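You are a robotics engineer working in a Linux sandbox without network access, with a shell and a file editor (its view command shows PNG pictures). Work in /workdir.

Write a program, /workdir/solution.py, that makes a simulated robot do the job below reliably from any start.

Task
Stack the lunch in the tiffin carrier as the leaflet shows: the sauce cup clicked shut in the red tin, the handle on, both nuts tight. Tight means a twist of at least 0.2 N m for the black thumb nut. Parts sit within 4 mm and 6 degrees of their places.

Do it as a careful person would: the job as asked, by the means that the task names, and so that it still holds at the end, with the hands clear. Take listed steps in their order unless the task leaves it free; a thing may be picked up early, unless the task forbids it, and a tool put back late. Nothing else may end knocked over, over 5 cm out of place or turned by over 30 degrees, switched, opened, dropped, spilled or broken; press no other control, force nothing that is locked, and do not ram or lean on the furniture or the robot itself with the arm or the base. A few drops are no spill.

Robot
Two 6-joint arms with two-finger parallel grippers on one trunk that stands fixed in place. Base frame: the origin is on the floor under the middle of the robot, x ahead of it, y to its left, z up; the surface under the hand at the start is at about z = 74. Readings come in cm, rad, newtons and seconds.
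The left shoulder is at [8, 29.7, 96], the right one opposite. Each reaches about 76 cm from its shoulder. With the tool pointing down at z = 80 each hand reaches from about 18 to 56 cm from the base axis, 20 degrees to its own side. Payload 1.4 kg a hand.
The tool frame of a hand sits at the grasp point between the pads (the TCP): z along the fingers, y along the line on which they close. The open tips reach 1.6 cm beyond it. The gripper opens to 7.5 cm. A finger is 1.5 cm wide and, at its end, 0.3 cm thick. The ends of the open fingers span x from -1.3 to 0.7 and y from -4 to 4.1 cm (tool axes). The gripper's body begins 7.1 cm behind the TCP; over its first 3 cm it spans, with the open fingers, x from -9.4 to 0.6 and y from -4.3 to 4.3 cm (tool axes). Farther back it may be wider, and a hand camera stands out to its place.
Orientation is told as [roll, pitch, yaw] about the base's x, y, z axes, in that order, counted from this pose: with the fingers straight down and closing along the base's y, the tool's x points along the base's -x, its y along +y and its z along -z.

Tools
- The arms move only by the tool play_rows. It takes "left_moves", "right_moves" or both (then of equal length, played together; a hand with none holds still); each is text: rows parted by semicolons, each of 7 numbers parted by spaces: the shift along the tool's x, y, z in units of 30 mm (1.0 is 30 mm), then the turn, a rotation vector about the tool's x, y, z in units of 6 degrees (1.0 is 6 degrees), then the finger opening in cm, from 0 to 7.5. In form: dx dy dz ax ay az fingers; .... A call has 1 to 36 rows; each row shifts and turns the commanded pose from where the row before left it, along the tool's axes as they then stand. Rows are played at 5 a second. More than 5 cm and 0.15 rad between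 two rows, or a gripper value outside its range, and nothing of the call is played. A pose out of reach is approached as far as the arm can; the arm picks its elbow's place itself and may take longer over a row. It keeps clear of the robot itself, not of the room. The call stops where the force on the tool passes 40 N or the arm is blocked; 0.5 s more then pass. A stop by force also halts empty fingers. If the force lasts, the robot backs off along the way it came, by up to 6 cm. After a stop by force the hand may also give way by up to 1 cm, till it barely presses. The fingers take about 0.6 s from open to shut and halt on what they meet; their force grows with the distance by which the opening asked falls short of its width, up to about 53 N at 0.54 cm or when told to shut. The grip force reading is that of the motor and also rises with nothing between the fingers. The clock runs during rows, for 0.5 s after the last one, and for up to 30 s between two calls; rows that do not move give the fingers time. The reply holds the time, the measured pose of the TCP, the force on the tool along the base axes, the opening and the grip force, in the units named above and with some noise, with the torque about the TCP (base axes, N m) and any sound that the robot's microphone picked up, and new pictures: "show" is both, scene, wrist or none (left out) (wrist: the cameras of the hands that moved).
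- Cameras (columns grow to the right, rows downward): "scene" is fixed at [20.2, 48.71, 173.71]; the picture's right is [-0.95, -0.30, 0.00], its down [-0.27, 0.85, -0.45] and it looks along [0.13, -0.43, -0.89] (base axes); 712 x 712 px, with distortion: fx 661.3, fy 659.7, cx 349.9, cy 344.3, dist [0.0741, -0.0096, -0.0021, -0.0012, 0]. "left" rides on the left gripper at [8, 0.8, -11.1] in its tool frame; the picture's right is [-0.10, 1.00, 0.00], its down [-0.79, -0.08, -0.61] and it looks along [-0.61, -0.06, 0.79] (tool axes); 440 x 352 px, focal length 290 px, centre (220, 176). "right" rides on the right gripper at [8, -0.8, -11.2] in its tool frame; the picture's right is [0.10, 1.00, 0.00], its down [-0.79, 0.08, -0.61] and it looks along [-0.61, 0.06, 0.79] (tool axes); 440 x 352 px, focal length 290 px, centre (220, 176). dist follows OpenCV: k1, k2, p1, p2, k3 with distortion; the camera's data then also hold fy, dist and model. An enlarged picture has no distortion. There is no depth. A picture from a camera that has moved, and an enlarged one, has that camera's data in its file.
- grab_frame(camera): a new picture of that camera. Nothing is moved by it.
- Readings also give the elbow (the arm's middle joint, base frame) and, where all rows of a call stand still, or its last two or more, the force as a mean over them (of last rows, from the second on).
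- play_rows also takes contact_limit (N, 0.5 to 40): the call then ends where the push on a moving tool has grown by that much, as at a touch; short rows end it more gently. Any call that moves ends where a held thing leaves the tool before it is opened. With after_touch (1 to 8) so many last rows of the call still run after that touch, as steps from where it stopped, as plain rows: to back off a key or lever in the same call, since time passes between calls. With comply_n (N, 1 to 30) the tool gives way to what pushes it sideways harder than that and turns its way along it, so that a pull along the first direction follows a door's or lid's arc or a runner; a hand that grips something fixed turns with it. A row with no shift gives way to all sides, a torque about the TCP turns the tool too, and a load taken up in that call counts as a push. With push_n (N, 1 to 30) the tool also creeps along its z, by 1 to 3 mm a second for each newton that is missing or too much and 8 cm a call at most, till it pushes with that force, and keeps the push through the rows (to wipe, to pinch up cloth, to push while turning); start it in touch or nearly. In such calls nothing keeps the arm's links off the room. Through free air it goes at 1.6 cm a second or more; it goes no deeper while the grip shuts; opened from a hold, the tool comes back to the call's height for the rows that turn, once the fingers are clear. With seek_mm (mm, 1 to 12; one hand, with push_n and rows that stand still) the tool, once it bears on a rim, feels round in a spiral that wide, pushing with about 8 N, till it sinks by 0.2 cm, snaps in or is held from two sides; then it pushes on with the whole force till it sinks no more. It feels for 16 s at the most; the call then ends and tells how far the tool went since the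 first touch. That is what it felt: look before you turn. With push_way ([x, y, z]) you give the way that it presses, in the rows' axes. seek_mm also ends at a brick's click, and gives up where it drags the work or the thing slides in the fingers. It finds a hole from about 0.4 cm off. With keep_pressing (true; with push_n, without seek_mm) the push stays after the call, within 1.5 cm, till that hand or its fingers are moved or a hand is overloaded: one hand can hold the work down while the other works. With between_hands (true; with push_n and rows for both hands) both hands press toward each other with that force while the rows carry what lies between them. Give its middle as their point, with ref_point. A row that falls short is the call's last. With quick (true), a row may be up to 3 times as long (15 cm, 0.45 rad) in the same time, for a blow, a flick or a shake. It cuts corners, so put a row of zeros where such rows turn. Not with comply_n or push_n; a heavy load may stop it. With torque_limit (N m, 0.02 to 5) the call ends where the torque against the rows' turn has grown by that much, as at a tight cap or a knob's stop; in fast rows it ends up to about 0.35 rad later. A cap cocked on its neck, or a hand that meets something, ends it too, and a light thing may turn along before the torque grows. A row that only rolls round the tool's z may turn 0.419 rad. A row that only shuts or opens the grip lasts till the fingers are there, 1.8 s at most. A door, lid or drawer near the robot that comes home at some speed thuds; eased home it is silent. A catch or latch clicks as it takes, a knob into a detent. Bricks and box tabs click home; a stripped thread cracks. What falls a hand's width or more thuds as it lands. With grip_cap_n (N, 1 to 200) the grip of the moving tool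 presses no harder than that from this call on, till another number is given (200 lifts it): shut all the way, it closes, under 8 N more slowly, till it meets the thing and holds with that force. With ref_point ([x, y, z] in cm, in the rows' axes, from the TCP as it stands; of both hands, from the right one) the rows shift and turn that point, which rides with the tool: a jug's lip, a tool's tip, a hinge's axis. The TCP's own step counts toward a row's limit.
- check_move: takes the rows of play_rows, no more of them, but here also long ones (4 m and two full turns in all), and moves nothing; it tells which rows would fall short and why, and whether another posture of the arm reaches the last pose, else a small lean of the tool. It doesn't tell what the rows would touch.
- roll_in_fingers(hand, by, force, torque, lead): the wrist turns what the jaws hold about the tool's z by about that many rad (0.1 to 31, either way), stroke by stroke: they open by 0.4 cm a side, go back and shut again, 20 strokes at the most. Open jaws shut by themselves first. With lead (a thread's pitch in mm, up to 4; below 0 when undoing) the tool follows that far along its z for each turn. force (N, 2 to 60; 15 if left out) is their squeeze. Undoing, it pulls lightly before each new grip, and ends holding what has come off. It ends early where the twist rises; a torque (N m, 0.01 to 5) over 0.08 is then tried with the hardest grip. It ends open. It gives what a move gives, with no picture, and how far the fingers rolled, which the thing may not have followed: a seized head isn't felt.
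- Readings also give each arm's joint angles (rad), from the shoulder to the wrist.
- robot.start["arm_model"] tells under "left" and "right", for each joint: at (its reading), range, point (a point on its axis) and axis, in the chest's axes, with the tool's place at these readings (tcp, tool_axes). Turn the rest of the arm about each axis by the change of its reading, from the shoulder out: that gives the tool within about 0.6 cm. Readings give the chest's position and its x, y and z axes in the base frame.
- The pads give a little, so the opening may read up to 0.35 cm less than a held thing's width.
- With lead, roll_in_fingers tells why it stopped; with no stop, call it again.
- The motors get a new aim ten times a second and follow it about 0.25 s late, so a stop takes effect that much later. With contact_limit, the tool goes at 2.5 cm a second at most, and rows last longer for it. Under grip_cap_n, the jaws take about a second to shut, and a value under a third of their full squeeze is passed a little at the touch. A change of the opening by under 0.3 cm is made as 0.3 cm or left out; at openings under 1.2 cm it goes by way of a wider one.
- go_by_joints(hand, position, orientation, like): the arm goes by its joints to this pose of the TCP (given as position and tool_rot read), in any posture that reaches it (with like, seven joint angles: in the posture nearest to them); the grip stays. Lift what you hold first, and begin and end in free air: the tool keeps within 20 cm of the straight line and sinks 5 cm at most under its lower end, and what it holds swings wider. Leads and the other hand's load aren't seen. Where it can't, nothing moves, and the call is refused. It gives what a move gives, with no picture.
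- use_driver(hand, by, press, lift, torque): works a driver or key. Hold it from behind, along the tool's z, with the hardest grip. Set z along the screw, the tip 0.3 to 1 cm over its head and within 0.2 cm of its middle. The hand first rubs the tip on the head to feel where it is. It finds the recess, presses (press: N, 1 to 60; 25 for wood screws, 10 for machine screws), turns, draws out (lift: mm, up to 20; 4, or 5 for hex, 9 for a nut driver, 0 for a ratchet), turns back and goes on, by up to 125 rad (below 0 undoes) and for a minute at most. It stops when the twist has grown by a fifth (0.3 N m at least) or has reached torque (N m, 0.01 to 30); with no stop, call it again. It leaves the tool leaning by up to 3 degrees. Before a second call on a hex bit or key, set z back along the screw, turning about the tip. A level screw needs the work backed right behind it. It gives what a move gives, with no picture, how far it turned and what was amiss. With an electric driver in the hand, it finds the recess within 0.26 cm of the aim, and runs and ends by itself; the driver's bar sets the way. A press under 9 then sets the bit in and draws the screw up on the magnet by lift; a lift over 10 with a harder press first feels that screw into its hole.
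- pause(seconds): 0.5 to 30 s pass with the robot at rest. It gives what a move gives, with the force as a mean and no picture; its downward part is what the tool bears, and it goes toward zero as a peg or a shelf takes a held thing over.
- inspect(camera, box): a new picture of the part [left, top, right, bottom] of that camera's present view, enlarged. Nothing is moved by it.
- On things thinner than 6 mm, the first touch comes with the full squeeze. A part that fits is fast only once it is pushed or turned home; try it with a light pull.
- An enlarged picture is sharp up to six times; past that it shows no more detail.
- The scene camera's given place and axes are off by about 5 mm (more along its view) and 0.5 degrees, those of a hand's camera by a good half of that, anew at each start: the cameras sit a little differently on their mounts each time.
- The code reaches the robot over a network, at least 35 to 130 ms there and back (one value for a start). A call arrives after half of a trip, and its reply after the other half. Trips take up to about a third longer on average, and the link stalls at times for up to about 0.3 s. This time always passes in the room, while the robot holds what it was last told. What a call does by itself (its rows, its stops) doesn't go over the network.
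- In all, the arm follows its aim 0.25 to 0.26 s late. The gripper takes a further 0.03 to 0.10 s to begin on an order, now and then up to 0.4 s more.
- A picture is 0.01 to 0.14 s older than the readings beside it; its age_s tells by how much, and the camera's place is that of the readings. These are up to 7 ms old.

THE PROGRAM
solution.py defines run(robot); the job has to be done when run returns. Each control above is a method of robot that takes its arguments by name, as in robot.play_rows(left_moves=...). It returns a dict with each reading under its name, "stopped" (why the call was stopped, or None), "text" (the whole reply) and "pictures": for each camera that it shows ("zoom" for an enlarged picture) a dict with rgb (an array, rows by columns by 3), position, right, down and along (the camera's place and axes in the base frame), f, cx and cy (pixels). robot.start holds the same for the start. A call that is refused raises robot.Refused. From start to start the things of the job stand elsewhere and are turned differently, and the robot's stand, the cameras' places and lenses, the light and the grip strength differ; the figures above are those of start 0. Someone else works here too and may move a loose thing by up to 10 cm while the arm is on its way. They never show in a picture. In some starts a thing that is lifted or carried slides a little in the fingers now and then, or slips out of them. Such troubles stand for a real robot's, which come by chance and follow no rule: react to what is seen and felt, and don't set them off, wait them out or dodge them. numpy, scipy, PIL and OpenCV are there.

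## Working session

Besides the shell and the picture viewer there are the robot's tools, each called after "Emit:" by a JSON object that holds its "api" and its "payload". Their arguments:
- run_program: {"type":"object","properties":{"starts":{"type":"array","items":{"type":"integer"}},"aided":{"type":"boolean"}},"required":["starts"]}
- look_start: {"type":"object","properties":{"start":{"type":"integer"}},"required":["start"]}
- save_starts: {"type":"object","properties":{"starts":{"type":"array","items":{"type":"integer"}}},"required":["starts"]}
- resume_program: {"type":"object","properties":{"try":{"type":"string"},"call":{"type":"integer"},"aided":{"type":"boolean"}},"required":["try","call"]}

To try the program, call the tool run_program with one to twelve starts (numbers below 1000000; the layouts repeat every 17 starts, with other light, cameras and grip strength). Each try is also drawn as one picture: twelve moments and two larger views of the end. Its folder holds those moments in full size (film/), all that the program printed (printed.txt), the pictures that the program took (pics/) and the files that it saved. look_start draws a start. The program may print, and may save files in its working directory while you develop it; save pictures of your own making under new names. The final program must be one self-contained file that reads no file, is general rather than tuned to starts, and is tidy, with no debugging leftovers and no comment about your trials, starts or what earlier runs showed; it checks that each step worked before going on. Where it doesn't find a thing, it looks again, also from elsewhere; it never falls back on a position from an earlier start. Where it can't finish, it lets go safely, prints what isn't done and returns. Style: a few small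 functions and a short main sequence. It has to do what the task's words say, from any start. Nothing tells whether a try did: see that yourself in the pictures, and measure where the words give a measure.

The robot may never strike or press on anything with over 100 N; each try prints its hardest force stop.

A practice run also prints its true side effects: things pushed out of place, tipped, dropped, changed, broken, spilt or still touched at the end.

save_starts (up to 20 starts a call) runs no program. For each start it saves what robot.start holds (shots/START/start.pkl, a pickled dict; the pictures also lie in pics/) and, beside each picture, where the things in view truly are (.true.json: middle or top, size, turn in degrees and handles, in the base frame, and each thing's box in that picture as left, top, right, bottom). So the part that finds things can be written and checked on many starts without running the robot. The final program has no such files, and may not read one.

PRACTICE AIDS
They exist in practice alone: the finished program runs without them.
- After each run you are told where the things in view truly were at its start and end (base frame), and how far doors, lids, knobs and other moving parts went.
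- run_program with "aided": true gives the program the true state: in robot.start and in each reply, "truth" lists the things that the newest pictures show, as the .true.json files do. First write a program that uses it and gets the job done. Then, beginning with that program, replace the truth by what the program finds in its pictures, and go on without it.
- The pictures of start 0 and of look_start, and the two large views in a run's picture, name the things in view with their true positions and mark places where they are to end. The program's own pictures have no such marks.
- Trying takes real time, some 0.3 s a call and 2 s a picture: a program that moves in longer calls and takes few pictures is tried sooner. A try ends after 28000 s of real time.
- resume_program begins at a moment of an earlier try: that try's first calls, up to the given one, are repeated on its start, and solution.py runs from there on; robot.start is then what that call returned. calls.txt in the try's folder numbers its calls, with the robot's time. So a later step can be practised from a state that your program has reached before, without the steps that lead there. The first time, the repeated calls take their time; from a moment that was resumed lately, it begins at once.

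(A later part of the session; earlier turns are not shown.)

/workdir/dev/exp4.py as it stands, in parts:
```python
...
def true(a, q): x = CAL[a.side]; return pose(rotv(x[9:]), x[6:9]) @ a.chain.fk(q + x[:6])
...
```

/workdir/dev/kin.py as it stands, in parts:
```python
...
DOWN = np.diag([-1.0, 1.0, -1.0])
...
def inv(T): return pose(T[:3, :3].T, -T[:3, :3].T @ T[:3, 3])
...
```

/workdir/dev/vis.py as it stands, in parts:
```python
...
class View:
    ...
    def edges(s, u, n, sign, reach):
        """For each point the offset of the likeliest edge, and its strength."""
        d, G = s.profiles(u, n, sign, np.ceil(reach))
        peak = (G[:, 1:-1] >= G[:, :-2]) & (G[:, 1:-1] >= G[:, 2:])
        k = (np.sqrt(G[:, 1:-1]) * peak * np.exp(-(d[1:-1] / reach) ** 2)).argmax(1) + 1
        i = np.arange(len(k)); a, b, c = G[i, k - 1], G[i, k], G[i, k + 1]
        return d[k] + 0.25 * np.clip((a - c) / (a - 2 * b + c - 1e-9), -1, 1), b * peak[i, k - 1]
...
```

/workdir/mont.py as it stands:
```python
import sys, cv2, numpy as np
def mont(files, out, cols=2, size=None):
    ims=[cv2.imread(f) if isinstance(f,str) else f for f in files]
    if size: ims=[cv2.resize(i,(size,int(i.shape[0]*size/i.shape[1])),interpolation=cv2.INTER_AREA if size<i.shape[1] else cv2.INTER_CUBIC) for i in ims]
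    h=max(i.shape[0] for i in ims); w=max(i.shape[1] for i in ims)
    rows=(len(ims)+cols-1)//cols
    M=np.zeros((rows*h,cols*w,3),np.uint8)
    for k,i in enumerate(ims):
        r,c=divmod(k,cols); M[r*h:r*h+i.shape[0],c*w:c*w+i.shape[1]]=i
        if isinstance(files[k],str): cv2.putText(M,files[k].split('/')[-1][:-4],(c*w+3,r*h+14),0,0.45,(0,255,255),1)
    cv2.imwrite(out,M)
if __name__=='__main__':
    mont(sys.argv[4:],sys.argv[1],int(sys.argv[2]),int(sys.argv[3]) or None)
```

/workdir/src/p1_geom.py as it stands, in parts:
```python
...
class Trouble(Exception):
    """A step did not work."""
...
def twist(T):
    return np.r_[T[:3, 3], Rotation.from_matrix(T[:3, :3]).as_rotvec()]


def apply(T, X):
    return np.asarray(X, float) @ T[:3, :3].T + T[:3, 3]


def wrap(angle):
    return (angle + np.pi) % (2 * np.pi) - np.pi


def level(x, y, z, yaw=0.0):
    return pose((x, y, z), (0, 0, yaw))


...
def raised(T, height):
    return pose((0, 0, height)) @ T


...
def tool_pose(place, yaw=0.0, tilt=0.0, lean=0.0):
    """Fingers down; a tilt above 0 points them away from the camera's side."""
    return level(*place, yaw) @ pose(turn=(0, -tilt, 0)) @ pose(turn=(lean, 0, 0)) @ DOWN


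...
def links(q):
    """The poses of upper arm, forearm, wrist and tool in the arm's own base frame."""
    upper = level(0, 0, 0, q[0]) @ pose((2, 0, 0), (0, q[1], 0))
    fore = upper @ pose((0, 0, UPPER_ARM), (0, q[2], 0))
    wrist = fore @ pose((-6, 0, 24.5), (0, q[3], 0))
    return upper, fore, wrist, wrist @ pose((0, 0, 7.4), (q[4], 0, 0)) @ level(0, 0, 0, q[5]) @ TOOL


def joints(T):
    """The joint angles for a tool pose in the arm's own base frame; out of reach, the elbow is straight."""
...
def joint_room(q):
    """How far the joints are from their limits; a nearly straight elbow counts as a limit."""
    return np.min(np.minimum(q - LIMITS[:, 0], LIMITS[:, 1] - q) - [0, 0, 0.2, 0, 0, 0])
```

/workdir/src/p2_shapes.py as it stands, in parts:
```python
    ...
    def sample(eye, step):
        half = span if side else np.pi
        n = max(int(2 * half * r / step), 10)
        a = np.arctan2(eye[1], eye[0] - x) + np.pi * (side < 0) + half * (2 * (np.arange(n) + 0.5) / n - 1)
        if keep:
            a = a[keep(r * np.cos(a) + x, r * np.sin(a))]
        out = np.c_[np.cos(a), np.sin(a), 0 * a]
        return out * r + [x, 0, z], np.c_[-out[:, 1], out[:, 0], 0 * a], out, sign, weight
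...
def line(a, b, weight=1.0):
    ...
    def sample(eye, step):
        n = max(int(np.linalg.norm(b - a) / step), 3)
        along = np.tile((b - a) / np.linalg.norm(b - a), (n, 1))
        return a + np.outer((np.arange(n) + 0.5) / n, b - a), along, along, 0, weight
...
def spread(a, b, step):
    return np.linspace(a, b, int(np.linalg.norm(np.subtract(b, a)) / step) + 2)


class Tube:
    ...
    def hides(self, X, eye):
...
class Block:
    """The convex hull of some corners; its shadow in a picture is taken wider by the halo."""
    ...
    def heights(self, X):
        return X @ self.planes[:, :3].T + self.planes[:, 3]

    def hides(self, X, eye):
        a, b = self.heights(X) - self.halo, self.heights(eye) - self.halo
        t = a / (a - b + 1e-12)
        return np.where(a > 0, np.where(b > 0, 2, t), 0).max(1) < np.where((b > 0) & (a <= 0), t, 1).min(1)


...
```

```bash
cd /workdir; cat > src/p3_view.py <<'E'

# ---------------------------------------------------------------- fitting a model to a picture
# Poses are given in the camera's frame here.

COLOURS = {  # ranges of hue (degrees), saturation, and brightness relative to the table's
    'yellow': ((32, 65), (0.5, 1), (0.2, 9)),
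    'green': ((110, 180), (0.3, 1), (0.1, 9)),
    'red': ((-20, 13), (0.6, 1), (0.15, 9)),
    'blue': ((195, 240), (0.4, 1), (0.3, 9)),
    'cream': ((25, 70), (0.15, 0.55), (0.7, 9)),
    'brown': ((0, 32), (0.35, 0.9), (0.2, 9)),
    'sauce': ((-30, 45), (0.1, 0.9), (0.1, 0.75)),
    'grey': ((-60, 300), (0, 0.3), (0.25, 9)),
    'black': ((-60, 300), (0, 1), (0, 0.45)),
}
DIRECTIONS = 8
RANDOM = np.random.default_rng(0)


def lookup(image, u):
    u = u.astype(np.float32)
    return cv2.remap(image, u[..., 0], u[..., 1], cv2.INTER_LINEAR, borderMode=cv2.BORDER_REPLICATE)


class View:
    """One picture, with the bodies (solid or shape, pose) that may hide things in it."""

    def __init__(self, picture):
        self.rgb, self.f = picture['rgb'], picture['f']
        self.centre = np.array([picture['cx'], picture['cy']]) - 0.5
        self.size = np.array(self.rgb.shape[1::-1])
        self.image = cv2.GaussianBlur(np.sqrt(self.rgb.astype(np.float32) + 10), (0, 0), 0.7)
        self.hsv = cv2.cvtColor(self.image ** 2 - 9.9, cv2.COLOR_RGB2HSV)
        self.hsv[..., 0] = (self.hsv[..., 0] + 60) % 360 - 60
        self.hsv[..., 2] /= np.percentile(self.hsv[..., 2], 85)
        self.bodies, self.maps = [], {}

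    def project(self, X):
        return X[..., :2] / np.maximum(X[..., 2:], 0.5) * self.f + self.centre

    def points(self, shape, T, edges=None, spacing=4):
        """The visible points of a shape's edges: place in the shape, pixel, normal, sign and weight; and their share."""
        step = max(spacing * np.linalg.norm(apply(T, (0, 0, shape.height / 2))) / self.f, 0.06)
        X, along, out, sign, weight = shape.sample(edges or shape.edges, inv(T)[:3, 3], step)
        u = self.project(apply(T, X))
        keep = ((u > 3) & (u < self.size - 4)).all(1) & in_sight(apply(T, X), self.bodies)
        tangent = self.project(apply(T, X + 0.01 * along)) - u
        normal = tangent[:, ::-1] * [1, -1] / (np.linalg.norm(tangent, axis=1)[:, None] + 1e-9)
        sign = sign * np.sign(((self.project(apply(T, X + 0.01 * out)) - u) * normal).sum(1))
        return X[keep], u[keep], normal[keep], sign[keep], weight[keep], keep.sum() / max(len(keep), 1)

    def motion(self, T, X):
        """How the pixels of the points move with a small twist of the shape: points by 2 by 6."""
        moves = [np.broadcast_to(e, X.shape) for e in np.eye(3)] + [np.cross(e, X) for e in np.eye(3)]
        u = self.project(apply(T, X))
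        return np.stack([self.project(apply(T, X + 1e-4 * move)) - u for move in moves], -1) / 1e-4

    def edge_maps(self, slack):
        """For each direction, how clearly an edge of that direction runs within the slack of each pixel."""
        if slack not in self.maps:
            dx, dy = (cv2.Sobel(self.image, cv2.CV_32F, *order) / 8 for order in ((1, 0), (0, 1)))
            tensor = ((dx + 1j * dy) ** 2).sum(2)
            strength = np.abs(tensor) / (np.abs(tensor) + 0.06)
            disc = cv2.getStructuringElement(cv2.MORPH_ELLIPSE, (2 * slack - 1,) * 2)
            maps = [strength * np.cos(np.angle(tensor) / 2 - k * np.pi / DIRECTIONS) ** 8 for k in range(DIRECTIONS)]
            maps = np.array([cv2.GaussianBlur(cv2.dilate(m, disc), (0, 0), 0.6 * slack) for m in maps])
            self.maps[slack] = np.pad(maps - 0.7 * np.roll(maps, DIRECTIONS // 2, 0), ((0, 0), (1, 1), (1, 1)))
        return self.maps[slack]

    def edge_score(self, u, normal, weight, slack):
        """How well each set of pixels lies on edges."""
        k = np.round(np.arctan2(normal[:, 1], normal[:, 0]) / np.pi * DIRECTIONS).astype(int) % DIRECTIONS
        u = (u + 1.5).astype(int).clip(0, self.size + 1)
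        return self.edge_maps(slack)[k, u[..., 1], u[..., 0]] @ weight / weight.sum()

    def paint_score(self, shape, T, moves=np.zeros((1, 6))):
        """For each small twist, the share of the shape's painted points that show their colour."""
        score = np.ones(len(moves))
        for edge, colour in shape.paint:
            X = self.points(shape, T, [edge], 10)[0]
            if len(X) < 3:
                return 0 * score
            seen = lookup(self.hsv, self.project(apply(T, X + moves[:, None, :3] + np.cross(moves[:, None, 3:], X))))
            low, high = np.array(COLOURS[colour]).T
            score = np.minimum(score, ((seen >= low) & (seen <= high)).all(-1).mean(1))
        return score

    def nearest_edges(self, u, normal, sign, reach):
        """For each point the offset of the likeliest edge along its normal, and that edge's strength."""
        d = np.arange(-np.ceil(reach) - 1, np.ceil(reach) + 1.1, 0.5)
        across = u[:, None] + normal[:, None] * d[:, None]
        profile = np.mean([lookup(self.image, across + k * normal[:, None, ::-1] * [1, -1]) for k in range(-2, 3)], 0)
        rise = profile[:, 2:] - profile[:, :-2]
        strength = np.linalg.norm(rise, axis=2) * np.where(rise.sum(2) * sign[:, None] < 0, 0.15, 1)
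        before, at, after, d = strength[:, :-2], strength[:, 1:-1], strength[:, 2:], d[2:-2]
        peaks = at * ((at >= before) & (at >= after))
        best = np.arange(len(u)), (np.sqrt(peaks) * np.exp(-(d / reach) ** 2)).argmax(1)
        between = 0.25 * np.clip((before - after) / (before - 2 * at + after - 1e-9), -1, 1)
        return d[best[1]] + between[best], peaks[best]

    def guess(self, shape, T, S):
        """The best of many twists drawn from the covariance S, narrowed down step by step."""
        root, x = np.linalg.cholesky(S), np.zeros(6)
        J = self.motion(T, self.points(shape, T)[0]) @ root
        if len(J) < 8:
            return x
        sway, axes = np.linalg.eigh(np.einsum('nik,nil->kl', J, J) / len(J))
        sway, width = np.sqrt(sway.clip(1e-9)), 1.2
        for slack, count in ((8, 12000), (4, 6000), (2, 3000)):
            if sway.max() > 1.5 * slack or slack == 2:
                at = T @ pose(*(root @ x).reshape(2, 3))
                X, u, normal, _, weight, _ = self.points(shape, at, spacing=6)
                if len(X) < 8:
                    break
                moves = RANDOM.normal(size=(count, 6)) * width @ axes.T
                moves[0] = 0
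                score = self.edge_score(u + np.tensordot(moves @ root.T, self.motion(at, X), (1, 2)), normal, weight, slack)
                x = x + moves[np.argmax(score - 0.01 * ((x + moves) ** 2).sum(1))]
                width = np.minimum(1.0, slack / sway)
        return root @ x

    def fit(self, shape, T, S):
        """Fits the shape near T. Gives the twist, its covariance, the share of points on edges and the share in sight."""
        x, prior = self.guess(shape, T, S), np.linalg.inv(S)
        blur = np.hypot(0.5, 0.025 * self.f / np.linalg.norm(T[:3, 3]))
        for reach in blur * np.array([6, 5, 4, 3, 3]):
            at = T @ pose(x[:3], x[3:])
            X, u, normal, sign, weight, share = self.points(shape, at)
            if len(X) < 12:
                return x, S, 0.0, 0.0
            offset, strength = self.nearest_edges(u, normal, sign, reach)
            J = np.einsum('ni,nik->nk', normal, self.motion(at, X))
            offset, trust = offset + J @ x, weight * np.minimum(strength / 0.4, 1) * min(1, 40 / len(X)) / blur ** 2
            for _ in range(5):
                w = trust / (1 + ((offset - J @ x) / (0.25 * reach)) ** 2)
                covariance = np.linalg.inv(prior + J.T @ (J * w[:, None]))
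                x = covariance @ J.T @ (w * offset)
        hits = (np.abs(offset - J @ x) < 1.5 * blur) * np.clip(strength / 0.15 - 0.6, 0, 1)
        return x, covariance, hits @ weight / weight.sum(), share

    def candidates(self, shape, T, reach):
        """Rough poses of a shape that rests within reach of T, as (score, pose)."""
        tile, found = min(reach, 5.0), []
        grid = np.array([(x, y, 0, 0, 0, 0) for x in spread(-tile, tile, 0.35) for y in spread(-tile, tile, 0.35)])
        for x, y in itertools.product(np.arange(tile - reach, reach, 2 * tile), repeat=2):
            here = []
            for yaw in np.arange(0, shape.period or 0.01, 0.09):
                at = T @ level(x, y, 0, yaw)
                u = self.project(apply(at, (0, 0, 0)))
                if (np.abs(u / self.size - 0.5) > 0.6).any():
                    break
                X, u, normal, _, weight, share = self.points(shape, at, spacing=8)
                moves = grid @ np.kron(np.eye(2), level(0, 0, 0, yaw)[:3, :3])
                moves = moves[self.paint_score(shape, at, moves) > 0.5] if share > 0.35 else []
                if len(moves):
                    score = self.edge_score(self.project(apply(at, X + moves[:, None, :3])), normal, weight, 3)
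                    here.append((score.max(), at @ pose(moves[score.argmax(), :3])))
            found += sorted(here, key=lambda c: -c[0])[:1]
        return sorted(found, key=lambda c: -c[0])


def in_sight(X, bodies, eye=np.zeros(3)):
    """Which of the points no body hides from the eye."""
    free = np.ones(len(X), bool)
    for body, T in bodies:
        back = inv(T)
        free &= ~body.hides(apply(back, X), apply(back, eye))
    return free

E
cat > src/p4_world.py <<'E'

# ---------------------------------------------------------------- what is known about the scene

RESTING = np.array([0.3, 0.3, 0.02, 0.002, 0.002, 0.04])
FOUND = np.array([0.6, 0.6, 0.2, 0.002, 0.002, 0.08])
HELD = np.array([0.25, 0.25, 0.2, 0.03, 0.03, 0.04])
GOOD_FIT = 0.55


class Filter:
    """A Gaussian estimate of named groups of small errors."""

    def __init__(self):
        self.mean, self.cov, self.groups = np.zeros(0), np.zeros((0, 0)), {}

    def __getitem__(self, name):
        return self.mean[self.groups[name]]

    def renew(self, name, sigma, kept=0.0):
        """Forgets a group, all but the kept share of it."""
        if name not in self.groups:
            self.groups[name] = len(self.mean) + np.arange(len(sigma))
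            self.mean, self.cov = np.pad(self.mean, (0, len(sigma))), np.pad(self.cov, (0, len(sigma)))
        i, scale = self.groups[name], np.ones(len(self.mean))
        scale[i] = kept
        self.mean *= scale
        self.cov *= np.outer(scale, scale)
        self.loosen(name, sigma * np.sqrt(1 - np.square(kept)))

    def loosen(self, name, sigma):
        self.cov[self.groups[name], self.groups[name]] += np.square(sigma)

    def jacobian(self, predict, names):
        """The pose that predict gives, and how it twists with the errors of the named groups."""
        T, J = predict(), np.zeros((6, len(self.mean)))
        for i in np.concatenate([self.groups[name] for name in set(names)]):
            self.mean[i] += 1e-5
            D = inv(T) @ predict()
            self.mean[i] -= 1e-5
            J[:, i] = np.r_[D[:3, 3], D[2, 1], D[0, 2], D[1, 0]] / 1e-5
        return T, J

    def update(self, J, before, x, after):
        """Takes in that a twist with the covariance before was fitted as x, with the covariance after."""
        gain = self.cov @ J.T @ np.linalg.inv(before)
        self.mean += gain @ x
        self.cov += gain @ (after - before) @ gain.T
        self.cov = (self.cov + self.cov.T) / 2


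class World:
    """The arms and the things. A thing rests on the table, or rides on an arm or on another thing."""

    def __init__(self, robot):
        self.robot, self.errors, self.things = robot, Filter(), {}
        self.arms = {side: Arm(self, side) for side in ('left', 'right')}

    def pose(self, name):
        if name in self.arms:
            return self.arms[name].tool()
        carrier, T = self.things[name]
        T = T @ pose(*self.errors[name].reshape(2, 3))
        return self.pose(carrier) @ T if carrier else T

    def groups(self, name):
        """The groups of errors that a pose depends on."""
        if name in self.arms:
            return self.arms[name].groups
        return [name] + self.groups(self.things[name][0]) if name else []

    def put(self, name, T, sigma, carrier=None):
        self.things[name] = carrier, inv(self.pose(carrier)) @ T if carrier else T
        self.errors.renew(name, sigma)

    def bodies(self, without=()):
        """The shapes of the things and the parts of the arms, with their poses."""
        bodies = [(SHAPES[name], self.pose(name)) for name in self.things if name not in without]
        return bodies + [part for side, arm in self.arms.items() if side not in without for part in arm.parts()]

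    def expect(self, arm, name):
        """A thing's pose as the arm's camera should see it, the Jacobian, and the covariance."""
        T, J = self.errors.jacobian(lambda: inv(arm.eye()) @ self.pose(name), arm.groups + self.groups(name))
        S = J @ self.errors.cov @ J.T + np.diag([0.015] * 3 + [0.002] * 3) ** 2
        ray = inv(T)[:3, 3] * 0.02 / SHAPES[name].radius
        S[:3, :3] += np.outer(ray, ray)
        return T, J, S

    def aim(self, view, arm, name):
        """Tells the view what may hide the thing."""
        back = inv(arm.eye())
        view.bodies = [(body, back @ T) for body, T in self.bodies([name]) if body is not CAMERA]

    def measure(self, view, arm, name):
        """Fits a thing near its expected pose. Gives True if it is there, False if not, None if it is out of sight."""
        self.aim(view, arm, name)
        T, J, S = self.expect(arm, name)
        x, covariance, hits, share = view.fit(SHAPES[name], T, S)
        if share < 0.2:
            return None
        good = hits > GOOD_FIT and x @ np.linalg.solve(S, x) < 30
        if good:
            self.errors.update(J, S, x, covariance)
        return good

    def search(self, view, arm, name, centre, reach):
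        """Looks for a thing that rests within reach of the centre, and takes it in if it shows."""
        shape, earlier, fits = SHAPES[name], self.things.pop(name, None), []
        foot = TABLE + (0 if name == 'frame' or 'tray' in name else TRAY_FLOOR)
        self.aim(view, arm, name)
        for _, T in view.candidates(shape, inv(arm.eye()) @ level(*centre[:2], foot), reach)[:5]:
            self.put(name, arm.eye() @ T, FOUND)
            T, _, S = self.expect(arm, name)
            x, _, hits, share = view.fit(shape, T, S)
            T = T @ pose(x[:3], x[3:])
            if hits > GOOD_FIT and share > 0.4 and view.paint_score(shape, T)[0] > 0.5:
                fits.append((hits, self.pose(name)))
            del self.things[name]
        if fits:
            self.put(name, max(fits, key=lambda fit: fit[0])[1], FOUND)
            if self.measure(view, arm, name):
                return True
            del self.things[name]
        if earlier:
            self.things[name] = earlier
        return False

    def look(self, arm, *names):
        """Measures the things in a picture enlarged on them. Gives what measure gives for each."""
        view = arm.picture(np.vstack([apply(self.pose(name), SHAPES[name].points) for name in names]))
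        return [self.measure(view, arm, name) for name in names]

    def clearance(self, arm, q, width, without=(), load=None):
        """The least distance from the arm at the joint angles q, and from its load, to anything else."""
        return self.obstacles(arm, without)(q, width, load)

    def obstacles(self, arm, without=()):
        """A function that tells how clear of everything else the arm is at some joint angles, with its load."""
        loads = [name for name, (carrier, _) in self.things.items() if carrier == arm.side]
        other = self.other(arm)
        cloud = np.vstack([apply(T, body.points) for body, T in self.bodies([*without, *loads, *self.arms])]
                          + [np.empty((0, 3))])
        robot = np.vstack([apply(T, body.points) for body, T in other.parts()])

        def clearance(q, width, load=()):
            parts = arm.parts(q, width)
            parts += [(body, parts[0][1] @ T) for body, T in load]
            least = 6.0
            for body, T in parts:
                corners = apply(T, body.points)
                low, high = corners.min(0), corners.max(0)
                least = min(least, low[2] - TABLE)
                for X, margin in ((cloud, 0), (robot, 2.5)):
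                    X = X[((X > low - least - margin) & (X < high + least + margin)).all(1)]
                    if len(X):
                        least = min(least, body.heights(apply(inv(T), X)).max(1).min() - margin)
            return least
        return clearance

    def other(self, arm):
        return self.arms['left' if arm.side == 'right' else 'right']

E
cat > src/p5_arm.py <<'E'

# ---------------------------------------------------------------- an arm

PLAY = np.array([0.12, 0.08, 0.08, 0.12, 0.12, 0.12]) * DEG
PLAY_TRAVEL = np.array([0.005, 0.15, 0.15, 0.1, 0.05, 0.05])
OPEN = 7.5


class Arm:
    """Moves one arm. Poses are true ones: the readings are corrected by the errors that the filter has learnt."""

    def __init__(self, world, side):
        self.world, self.robot, self.errors, self.side = world, world.robot, world.errors, side
        self.origin = pose(np.add(self.robot.start['chest position'], (6, 30 if side == 'left' else -30, 0)))
        sigmas = dict(base=[0.4, 0.4, 0.6, 0.008, 0.008, 0.008], offsets=[1.5 * DEG] * 6, sag=[0.4 * DEG] * 3,
                      play=PLAY, camera=[0.25] * 3 + [0.005] * 3)
        self.groups = [(side, name) for name in sigmas]
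        for name, sigma in sigmas.items():
            self.errors.renew((side, name), np.array(sigma))
        self.q, self.opening, self.mount = None, OPEN, None
        self.read(self.robot.start)
        self.view(self.robot.start['pictures'][side])

    def read(self, reply):
        R = Rotation.from_euler('xyz', reply[self.side + '_tool_rot'])
        self.reading = pose(reply[self.side + '_position'], R.as_rotvec()) @ DOWN
        q = joints(inv(self.origin) @ self.reading)
        if self.q is not None:
            self.errors.renew((self.side, 'play'), PLAY, np.exp(-np.abs(q - self.q) / PLAY_TRAVEL))
        self.q, self.width = q, reply[self.side + '_grip_width']
        self.force = np.array(reply.get(self.side + '_mean force', reply[self.side + '_wrist_force']))
        return reply

    def base(self):
        return self.origin @ pose(*self.errors[self.side, 'base'].reshape(2, 3))

    def joint_errors(self, q):
        upper, fore, hand = np.sin([q[1], q[1] + q[2] - BEND, q[1] + q[2] + q[3]])
        sag = self.errors[self.side, 'sag'] * [upper + 0.7 * fore + 0.2 * hand, fore + 0.3 * hand, hand]
        return self.errors[self.side, 'offsets'] + self.errors[self.side, 'play'] + np.r_[0, sag, 0, 0]

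    def tool(self):
        return self.base() @ links(self.q + self.joint_errors(self.q))[3]

    def eye(self):
        return self.tool() @ self.mount @ pose(*self.errors[self.side, 'camera'].reshape(2, 3))

    def solve(self, T):
        """The joint readings at which the tool truly has the pose T."""
        q = joints(inv(self.base()) @ T)
        return q - self.joint_errors(q)

    def parts(self, q=None, width=None):
        """The arm's solids with their poses, the hand's body first."""
        q, width = self.q if q is None else q, self.width if width is None else width
        *limbs, tool = self.base() @ np.array(links(q + self.joint_errors(q)))
        fingers = [(finger, tool @ pose((0, s * width / 2, 0))) for s, finger in zip((-1, 1), FINGERS)]
        return [(part, tool) for part in (*HAND, CAMERA)] + fingers + list(zip(ARM, limbs))

    def view(self, picture):
        axes = Rotation.from_matrix(np.c_[picture['right'], picture['down'], picture['along']])
        self.mount = inv(self.reading) @ pose(picture['position'], axes.as_rotvec())
        return View(picture)

    def picture(self, points=None):
        """A new picture, enlarged on the points if they fill only a small part of it."""
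        if points is not None:
            lens = self.robot.start['pictures'][self.side]
            X, size = apply(inv(self.eye()), points), np.array(lens['rgb'].shape[1::-1])
            u = (X[:, :2] / X[:, 2:].clip(1) * lens['f'] + (lens['cx'], lens['cy'])).clip(0, size)
            half = size * np.clip(((np.ptp(u, axis=0) / 2 + 10) / size).max(), 0.11, 0.5)
            middle = np.clip((u.min(0) + u.max(0)) / 2, half, size - half)
            if half[0] < 0.4 * size[0]:
                corners = np.r_[middle - half, middle + half].round().astype(int).tolist()
                return self.view(self.robot.inspect(camera=self.side, box=corners)['pictures']['zoom'])
        return self.view(self.robot.grab_frame(camera=self.side)['pictures'][self.side])

    def play(self, poses, rest=1, **options):
        """Passes through the poses, a row each, and rests for some rows. Gives the last reply."""
        stations = [self.reading] + [self.origin @ links(self.solve(T))[3] for T in poses]
        steps = [twist(inv(A) @ B) for A, B in zip(stations, stations[1:])] + [np.zeros(6)] * rest
        rows = [' '.join(f'{v:.4f}' for v in (*step[:3] / 3, *step[3:] / (6 * DEG), self.opening)) for step in steps]
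        for i in range(0, len(rows), 36):
            reply = self.read(self.robot.play_rows(**{self.side + '_moves': ';'.join(rows[i:i + 36])}, **options))
            if reply['stopped']:
                break
        return reply

    def move(self, T, step=1.5, **options):
        """Moves the tool in a straight line. Gives the reply."""
        start = self.tool()
        shift, turn = T[:3, 3] - start[:3, 3], twist(inv(start) @ T)[3:]
        count = int(max(np.linalg.norm(shift) / step, np.linalg.norm(turn) / 0.08)) + 1
        return self.play([pose(shift * t) @ start @ pose(turn=turn * t) for t in np.arange(1, count + 1) / count], **options)

    def settle(self, T, within=0.04):
        """Moves to T and works off what friction leaves of the way."""
        for _ in range(4):
            self.move(T)
            distance, angle = gap(self.tool(), T)
            if distance + 7 * angle < 2 * within:
                break

    def fingers(self, opening, **options):
        self.opening = opening
        return self.play([], rest=5, **options)

    def polar(self, T):
        """A tool pose as radius, heading, height, yaw from the heading, tilt and lean."""
        x, y, z = T[:3, 3] - self.origin[:3, 3]
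        lean, pitch, yaw = Rotation.from_matrix((T @ DOWN)[:3, :3]).as_euler('xyz')
        return np.array([np.hypot(x, y), np.arctan2(y, x), z, wrap(yaw - np.arctan2(y, x)), -pitch, lean])

    def from_polar(self, radius, heading, z, yaw, tilt, lean):
        place = apply(self.origin, (radius * np.cos(heading), radius * np.sin(heading), z))
        return tool_pose(place, heading + yaw, tilt, lean)

    def route(self, T):
        """Poses a row apart on a free way to T, or None. What the hand holds stays level on it."""
        clearance, start, goal = self.world.obstacles(self), self.polar(self.tool()), self.polar(T)
        load = [(Block(SHAPES[name].points, step=9), inv(self.tool()) @ self.world.pose(name))
                for name, (carrier, _) in self.world.things.items() if carrier == self.side]
        scale = np.array([1, 40, 1, 22, 22, 22])

        def leg(a, b):
            count = int(np.linalg.norm((b - a) * scale) / 2) + 2
            return [self.from_polar(*(a + (b - a) * t)) for t in 0.5 - 0.5 * np.cos(np.linspace(0, np.pi, count + 1)[1:])]

        ends = [(E[:3, 3], clearance(self.solve(E), self.width, load)) for E in (self.tool(), T)]

        def free(P):
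            needed = min([2.5] + [room - 0.3 + 0.15 * np.linalg.norm(P[:3, 3] - place) for place, room in ends])
            q = self.solve(P)
            return joint_room(q) > min(0, joint_room(self.q) - 0.02) and clearance(q, self.width, load) > needed

        detours = [[start + (goal - start) * t + RANDOM.normal((-4, 0, 6, 0, 0, 0), (6, 0.25, 5, 0.2, 0, 0))
                    for t in np.sort(RANDOM.uniform(size=n))] for n in [0] + [1] * 100 + [2] * 200]
        ways = sorted((np.array([start, *via, goal]) for via in detours),
                      key=lambda way: np.linalg.norm(np.diff(way, axis=0) * scale, axis=1).sum())
        for way in ways:
            if all(free(self.from_polar(*via)) for via in way[1:-1]):
                poses = [P for a, b in zip(way, way[1:]) for P in leg(a, b)]
                if all(map(free, poses[::5])) and all(map(free, poses)):
                    return poses
        return None

    def travel(self, T):
        poses = self.route(T)
        if poses is None:
            raise Trouble(f'the {self.side} arm finds no free way')
        if self.play(poses)['stopped']:
            raise Trouble(f'the {self.side} arm was stopped on its way')

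E
cat > dev/lib.py <<'E'
import sys,glob,pickle,json,time,os
sys.path.insert(0,'/workdir')
from mont import mont
for _f in sorted(glob.glob('/workdir/src/p*.py')): exec(compile(open(_f).read(),_f,'exec'))
exec(open('/workdir/dev/truth.py').read())
np.set_printoptions(precision=2,suppress=True,linewidth=160)
class Fake:
    def __init__(s,start): s.start=start
E
cat > dev/truth.py <<'E'
NM={'tiffin frame':'frame','yellow rice tin':'yellow tin','green adobo tin':'green tin','red sauce tin':'red tin','sauce cup':'cup','tiffin lid':'lid','carrying handle':'handle','sauce cup lid':'cap','black thumb nut':'first nut','grey tray':'grey tray','brown tray':'brown tray'}
def truths(tl):
    o={}
    for t in tl:
        if t['name'] in NM:
            n=NM[t['name']]
            if n in o and n=='first nut': n='second nut'
            o[n]=level(*t['centre'][:2],t['foot_top_z'][0],t['yaw']*DEG)
    return o
def draw(world,view,arm,names=None,scale=1):
    im=cv2.resize(np.clip(view.rgb[...,::-1]*(100/view.rgb.mean()),0,255).astype(np.uint8),None,fx=scale,fy=scale,interpolation=cv2.INTER_CUBIC)
    for n in names or world.things:
        world.aim(view,arm,n)
        for u in view.points(SHAPES[n],inv(arm.eye())@world.pose(n),spacing=5)[1]: cv2.circle(im,tuple((((u+.5)*scale-.5)*16).astype(int)),12,(0,255,0),-1,cv2.LINE_AA,4)
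    return im
E
cat > dev/t_start.py <<'E'
exec(open('/workdir/dev/lib.py').read())
ims=[]
for s in map(int,sys.argv[1:]):
    st=pickle.load(open(f'shots/{s}/start.pkl','rb')); w=World(Fake(st)); tr={}
    for c in ('scene','left','right'): tr.update(truths(json.load(open(f'shots/{s}/pics/000_{c}.true.json'))['things']))
    t0=time.time(); V={}
    for side,arm in w.arms.items():
        v=V[side]=arm.view(st['pictures'][side])
        for n in SHAPES:
            if n in w.things: w.measure(v,arm,n)
            else: w.search(v,arm,n,arm.tool()[:3,3]+[10,0,0],30)
    print(s,round(time.time()-t0),{n:(w.pose(n)-tr[n])[:3,3].round(1).tolist() for n in w.things if n in tr})
    ims+=[draw(w,V[a],w.arms[a]) for a in V]
mont(ims,'/tmp/m.png',4)
E
python3 dev/t_start.py 0 1 2 3 5 8
```

```text
0 41 {'green tin': [0.4, -0.4, 0.0], 'grey tray': [0.8, -0.4, -0.1], 'cap': [0.7, -0.2, -0.0], 'cup': [0.6, -0.0, -0.0], 'first nut': [8.6, -6.8, 0.1], 'second nut': [0.7, -0.4, 0.1], 'lid': [1.8, -0.7, 0.3], 'brown tray': [1.5, -1.3, -0.4]}
1 43 {'yellow tin': [-0.7, 0.1, -0.1], 'grey tray': [-1.5, 0.5, 0.1], 'red tin': [0.2, 0.0, 0.1], 'lid': [-0.3, -0.3, 0.4], 'brown tray': [-0.0, -0.3, -0.5]}
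2 45 {'cap': [-0.2, -0.5, -0.0], 'cup': [0.0, -0.8, 0.1], 'red tin': [-0.5, -0.2, 0.1], 'lid': [-0.6, -0.7, 0.3], 'brown tray': [-0.7, -0.5, -0.5], 'first nut': [-13.3, -63.6, 0.0]}
3 42 {'green tin': [-0.5, 0.3, -0.1], 'grey tray': [-0.7, 0.4, -0.0], 'cap': [-0.5, 0.5, 0.0], 'cup': [-0.5, 0.5, 0.1], 'first nut': [-0.4, 0.4, -0.0], 'red tin': [0.4, 1.3, 0.2], 'lid': [0.3, 1.5, 0.3], 'brown tray': [0.1, 1.5, -0.5], 'handle': [0.6, 1.4, -0.0]}
5 39 {'grey tray': [-3.4, 28.9, -0.2], 'cap': [-0.7, -0.5, 0.1], 'cup': [-0.7, -0.7, 0.1], 'yellow tin': [0.5, -0.3, -0.1], 'green tin': [0.6, -0.3, -0.0], 'frame': [0.5, -0.3, 0.1]}
8 28 {'yellow tin': [0.2, 0.3, -0.0], 'green tin': [0.4, 0.3, -0.0], 'frame': [0.2, 0.5, 0.1], 'grey tray': [0.6, 0.3, -0.0], 'handle': [2.3, 46.1, -0.1], 'cap': [0.5, 0.5, -0.0], 'cup': [0.4, 0.4, 0.0], 'first nut': [-12.3, -21.0, -0.0], 'red tin': [0.2, -0.6, -0.0], 'lid': [-0.0, -0.9, 0.4], 'brown tray': [-0.3, -1.2, -0.3]}
```

View /tmp/m.png

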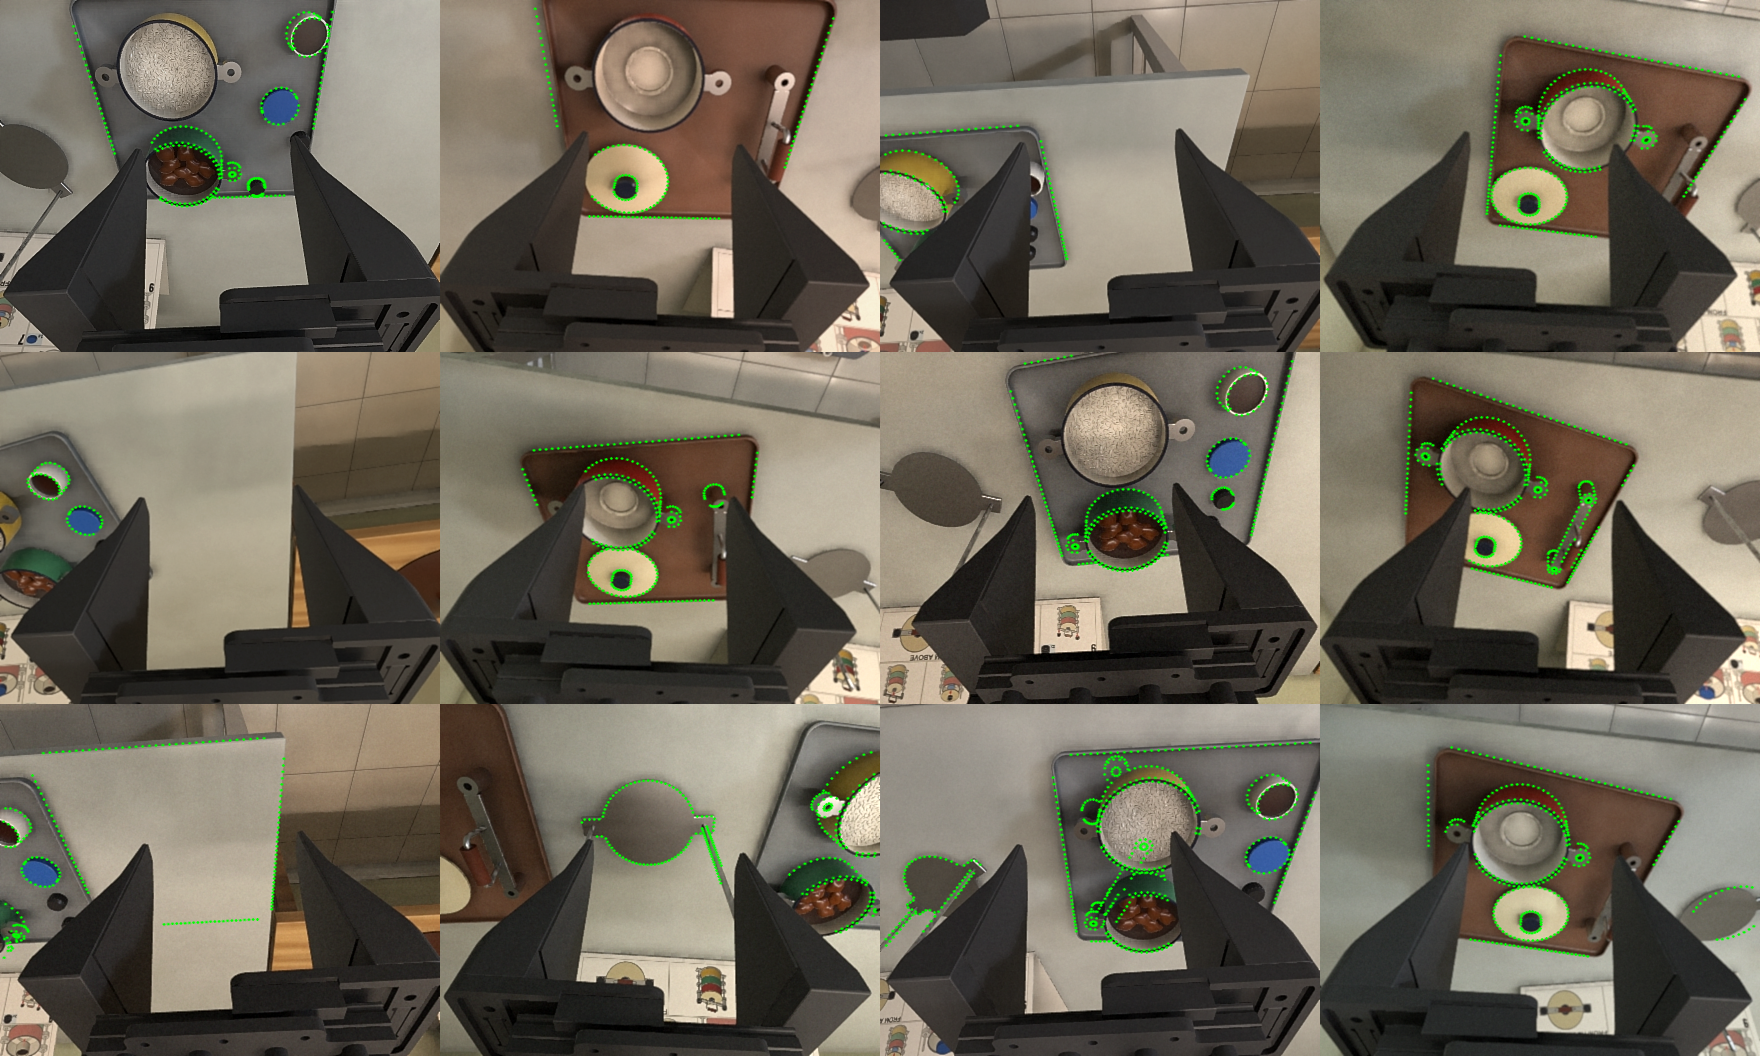

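```bash
cd /workdir
cat > build.sh <<'E'
#!/bin/bash
cat /workdir/src/p*.py "$@" > /workdir/solution.py
E
chmod +x build.sh
cat > dev/exp5.py <<'E'
import pickle
def run(robot):
    w=World(robot); log=[]
    def park(arm): arm.travel(arm.from_polar(22,0.9*np.sign(arm.origin[1,3]),7,0,0,0))
    for a in w.arms.values(): park(a)
    for a,ys in zip(w.arms.values(),((30,5),(-45,-15))):
        for y,rows in zip(ys,(1,-1)):
            for x,z,tilt in ((25,103,0),(31,103,8),(38,103,18))[::rows]:
                T=tool_pose((x,y,z),0,tilt*DEG)
                while joint_room(a.solve(T))<0.05: T=raised(T,-0.5)
                a.travel(T)
                r=a.play([],1,show='wrist'); p=robot.grab_frame(camera=a.side)['pictures'][a.side]
                log.append(({k:v for k,v in r.items() if k!='pictures'},a.side,p))
        park(a)
    pickle.dump((dict(robot.start),log),open('log.pkl','wb'))
    print(r['clock'])
E
./build.sh dev/exp5.py; python3 - <<'E'
exec(open('/workdir/dev/lib.py').read())
w=World(Fake(pickle.load(open('shots/0/start.pkl','rb'))))
for a,ys in zip(w.arms.values(),((30,5),(-45,-15))):
    print(a.q,w.robot.start[a.side+'_joint angles'], joint_room(a.solve(a.from_polar(22,0.9*np.sign(a.origin[1,3]),7,0,0,0))))
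    for y in ys:
        for x,z,tilt in ((25,103,0),(31,103,8),(38,103,18)):
            T=tool_pose((x,y,z),0,tilt*DEG); t=time.time(); r=a.route(T); print(y,x,a.solve(T),round(joint_room(a.solve(T)),2),r and len(r),round(time.time()-t,2))
E
```

```text
[-0.16  0.07  1.66  1.41 -0.   -0.15] [0.155, 0.066, 0.0, 1.658, 1.41, 1.571, 0.147] 0.014653513337364643
30 25 [ 0.   -0.13  1.75  1.52  0.    0.  ] 0.01 7 0.02
30 31 [ 0.   -0.03  1.64  1.39  0.    0.  ] 0.14 6 0.02
30 38 [0.   0.08 1.54 1.21 0.   0.  ] 0.32 8 0.02
5 25 [-0.82  0.29  1.29  1.56 -0.   -0.82] -0.03 None 0.25
5 31 [-0.75  0.38  1.15  1.51 -0.09 -0.74] 0.02 16 0.02
5 38 [-0.68  0.47  1.02  1.4  -0.2  -0.65] 0.13 16 0.02
[-0.4   0.1   1.79  1.26  0.01 -0.39] [-0.396, 0.101, 0.0, 1.792, 1.258, 1.58, -0.386] 0.014653513337364643
-45 25 [-0.57  0.04  1.59  1.52 -0.   -0.57] 0.01 7 0.02
-45 31 [-0.51  0.13  1.48  1.42 -0.07 -0.5 ] 0.11 6 0.02
-45 38 [-0.45  0.22  1.37  1.27 -0.13 -0.43] 0.26 8 0.02
-15 25 [0.57 0.04 1.59 1.52 0.   0.57] 0.01 28 0.04
-15 31 [0.51 0.13 1.47 1.42 0.07 0.5 ] 0.11 25 0.03
-15 38 [0.45 0.22 1.37 1.27 0.13 0.43] 0.26 23 0.03
```

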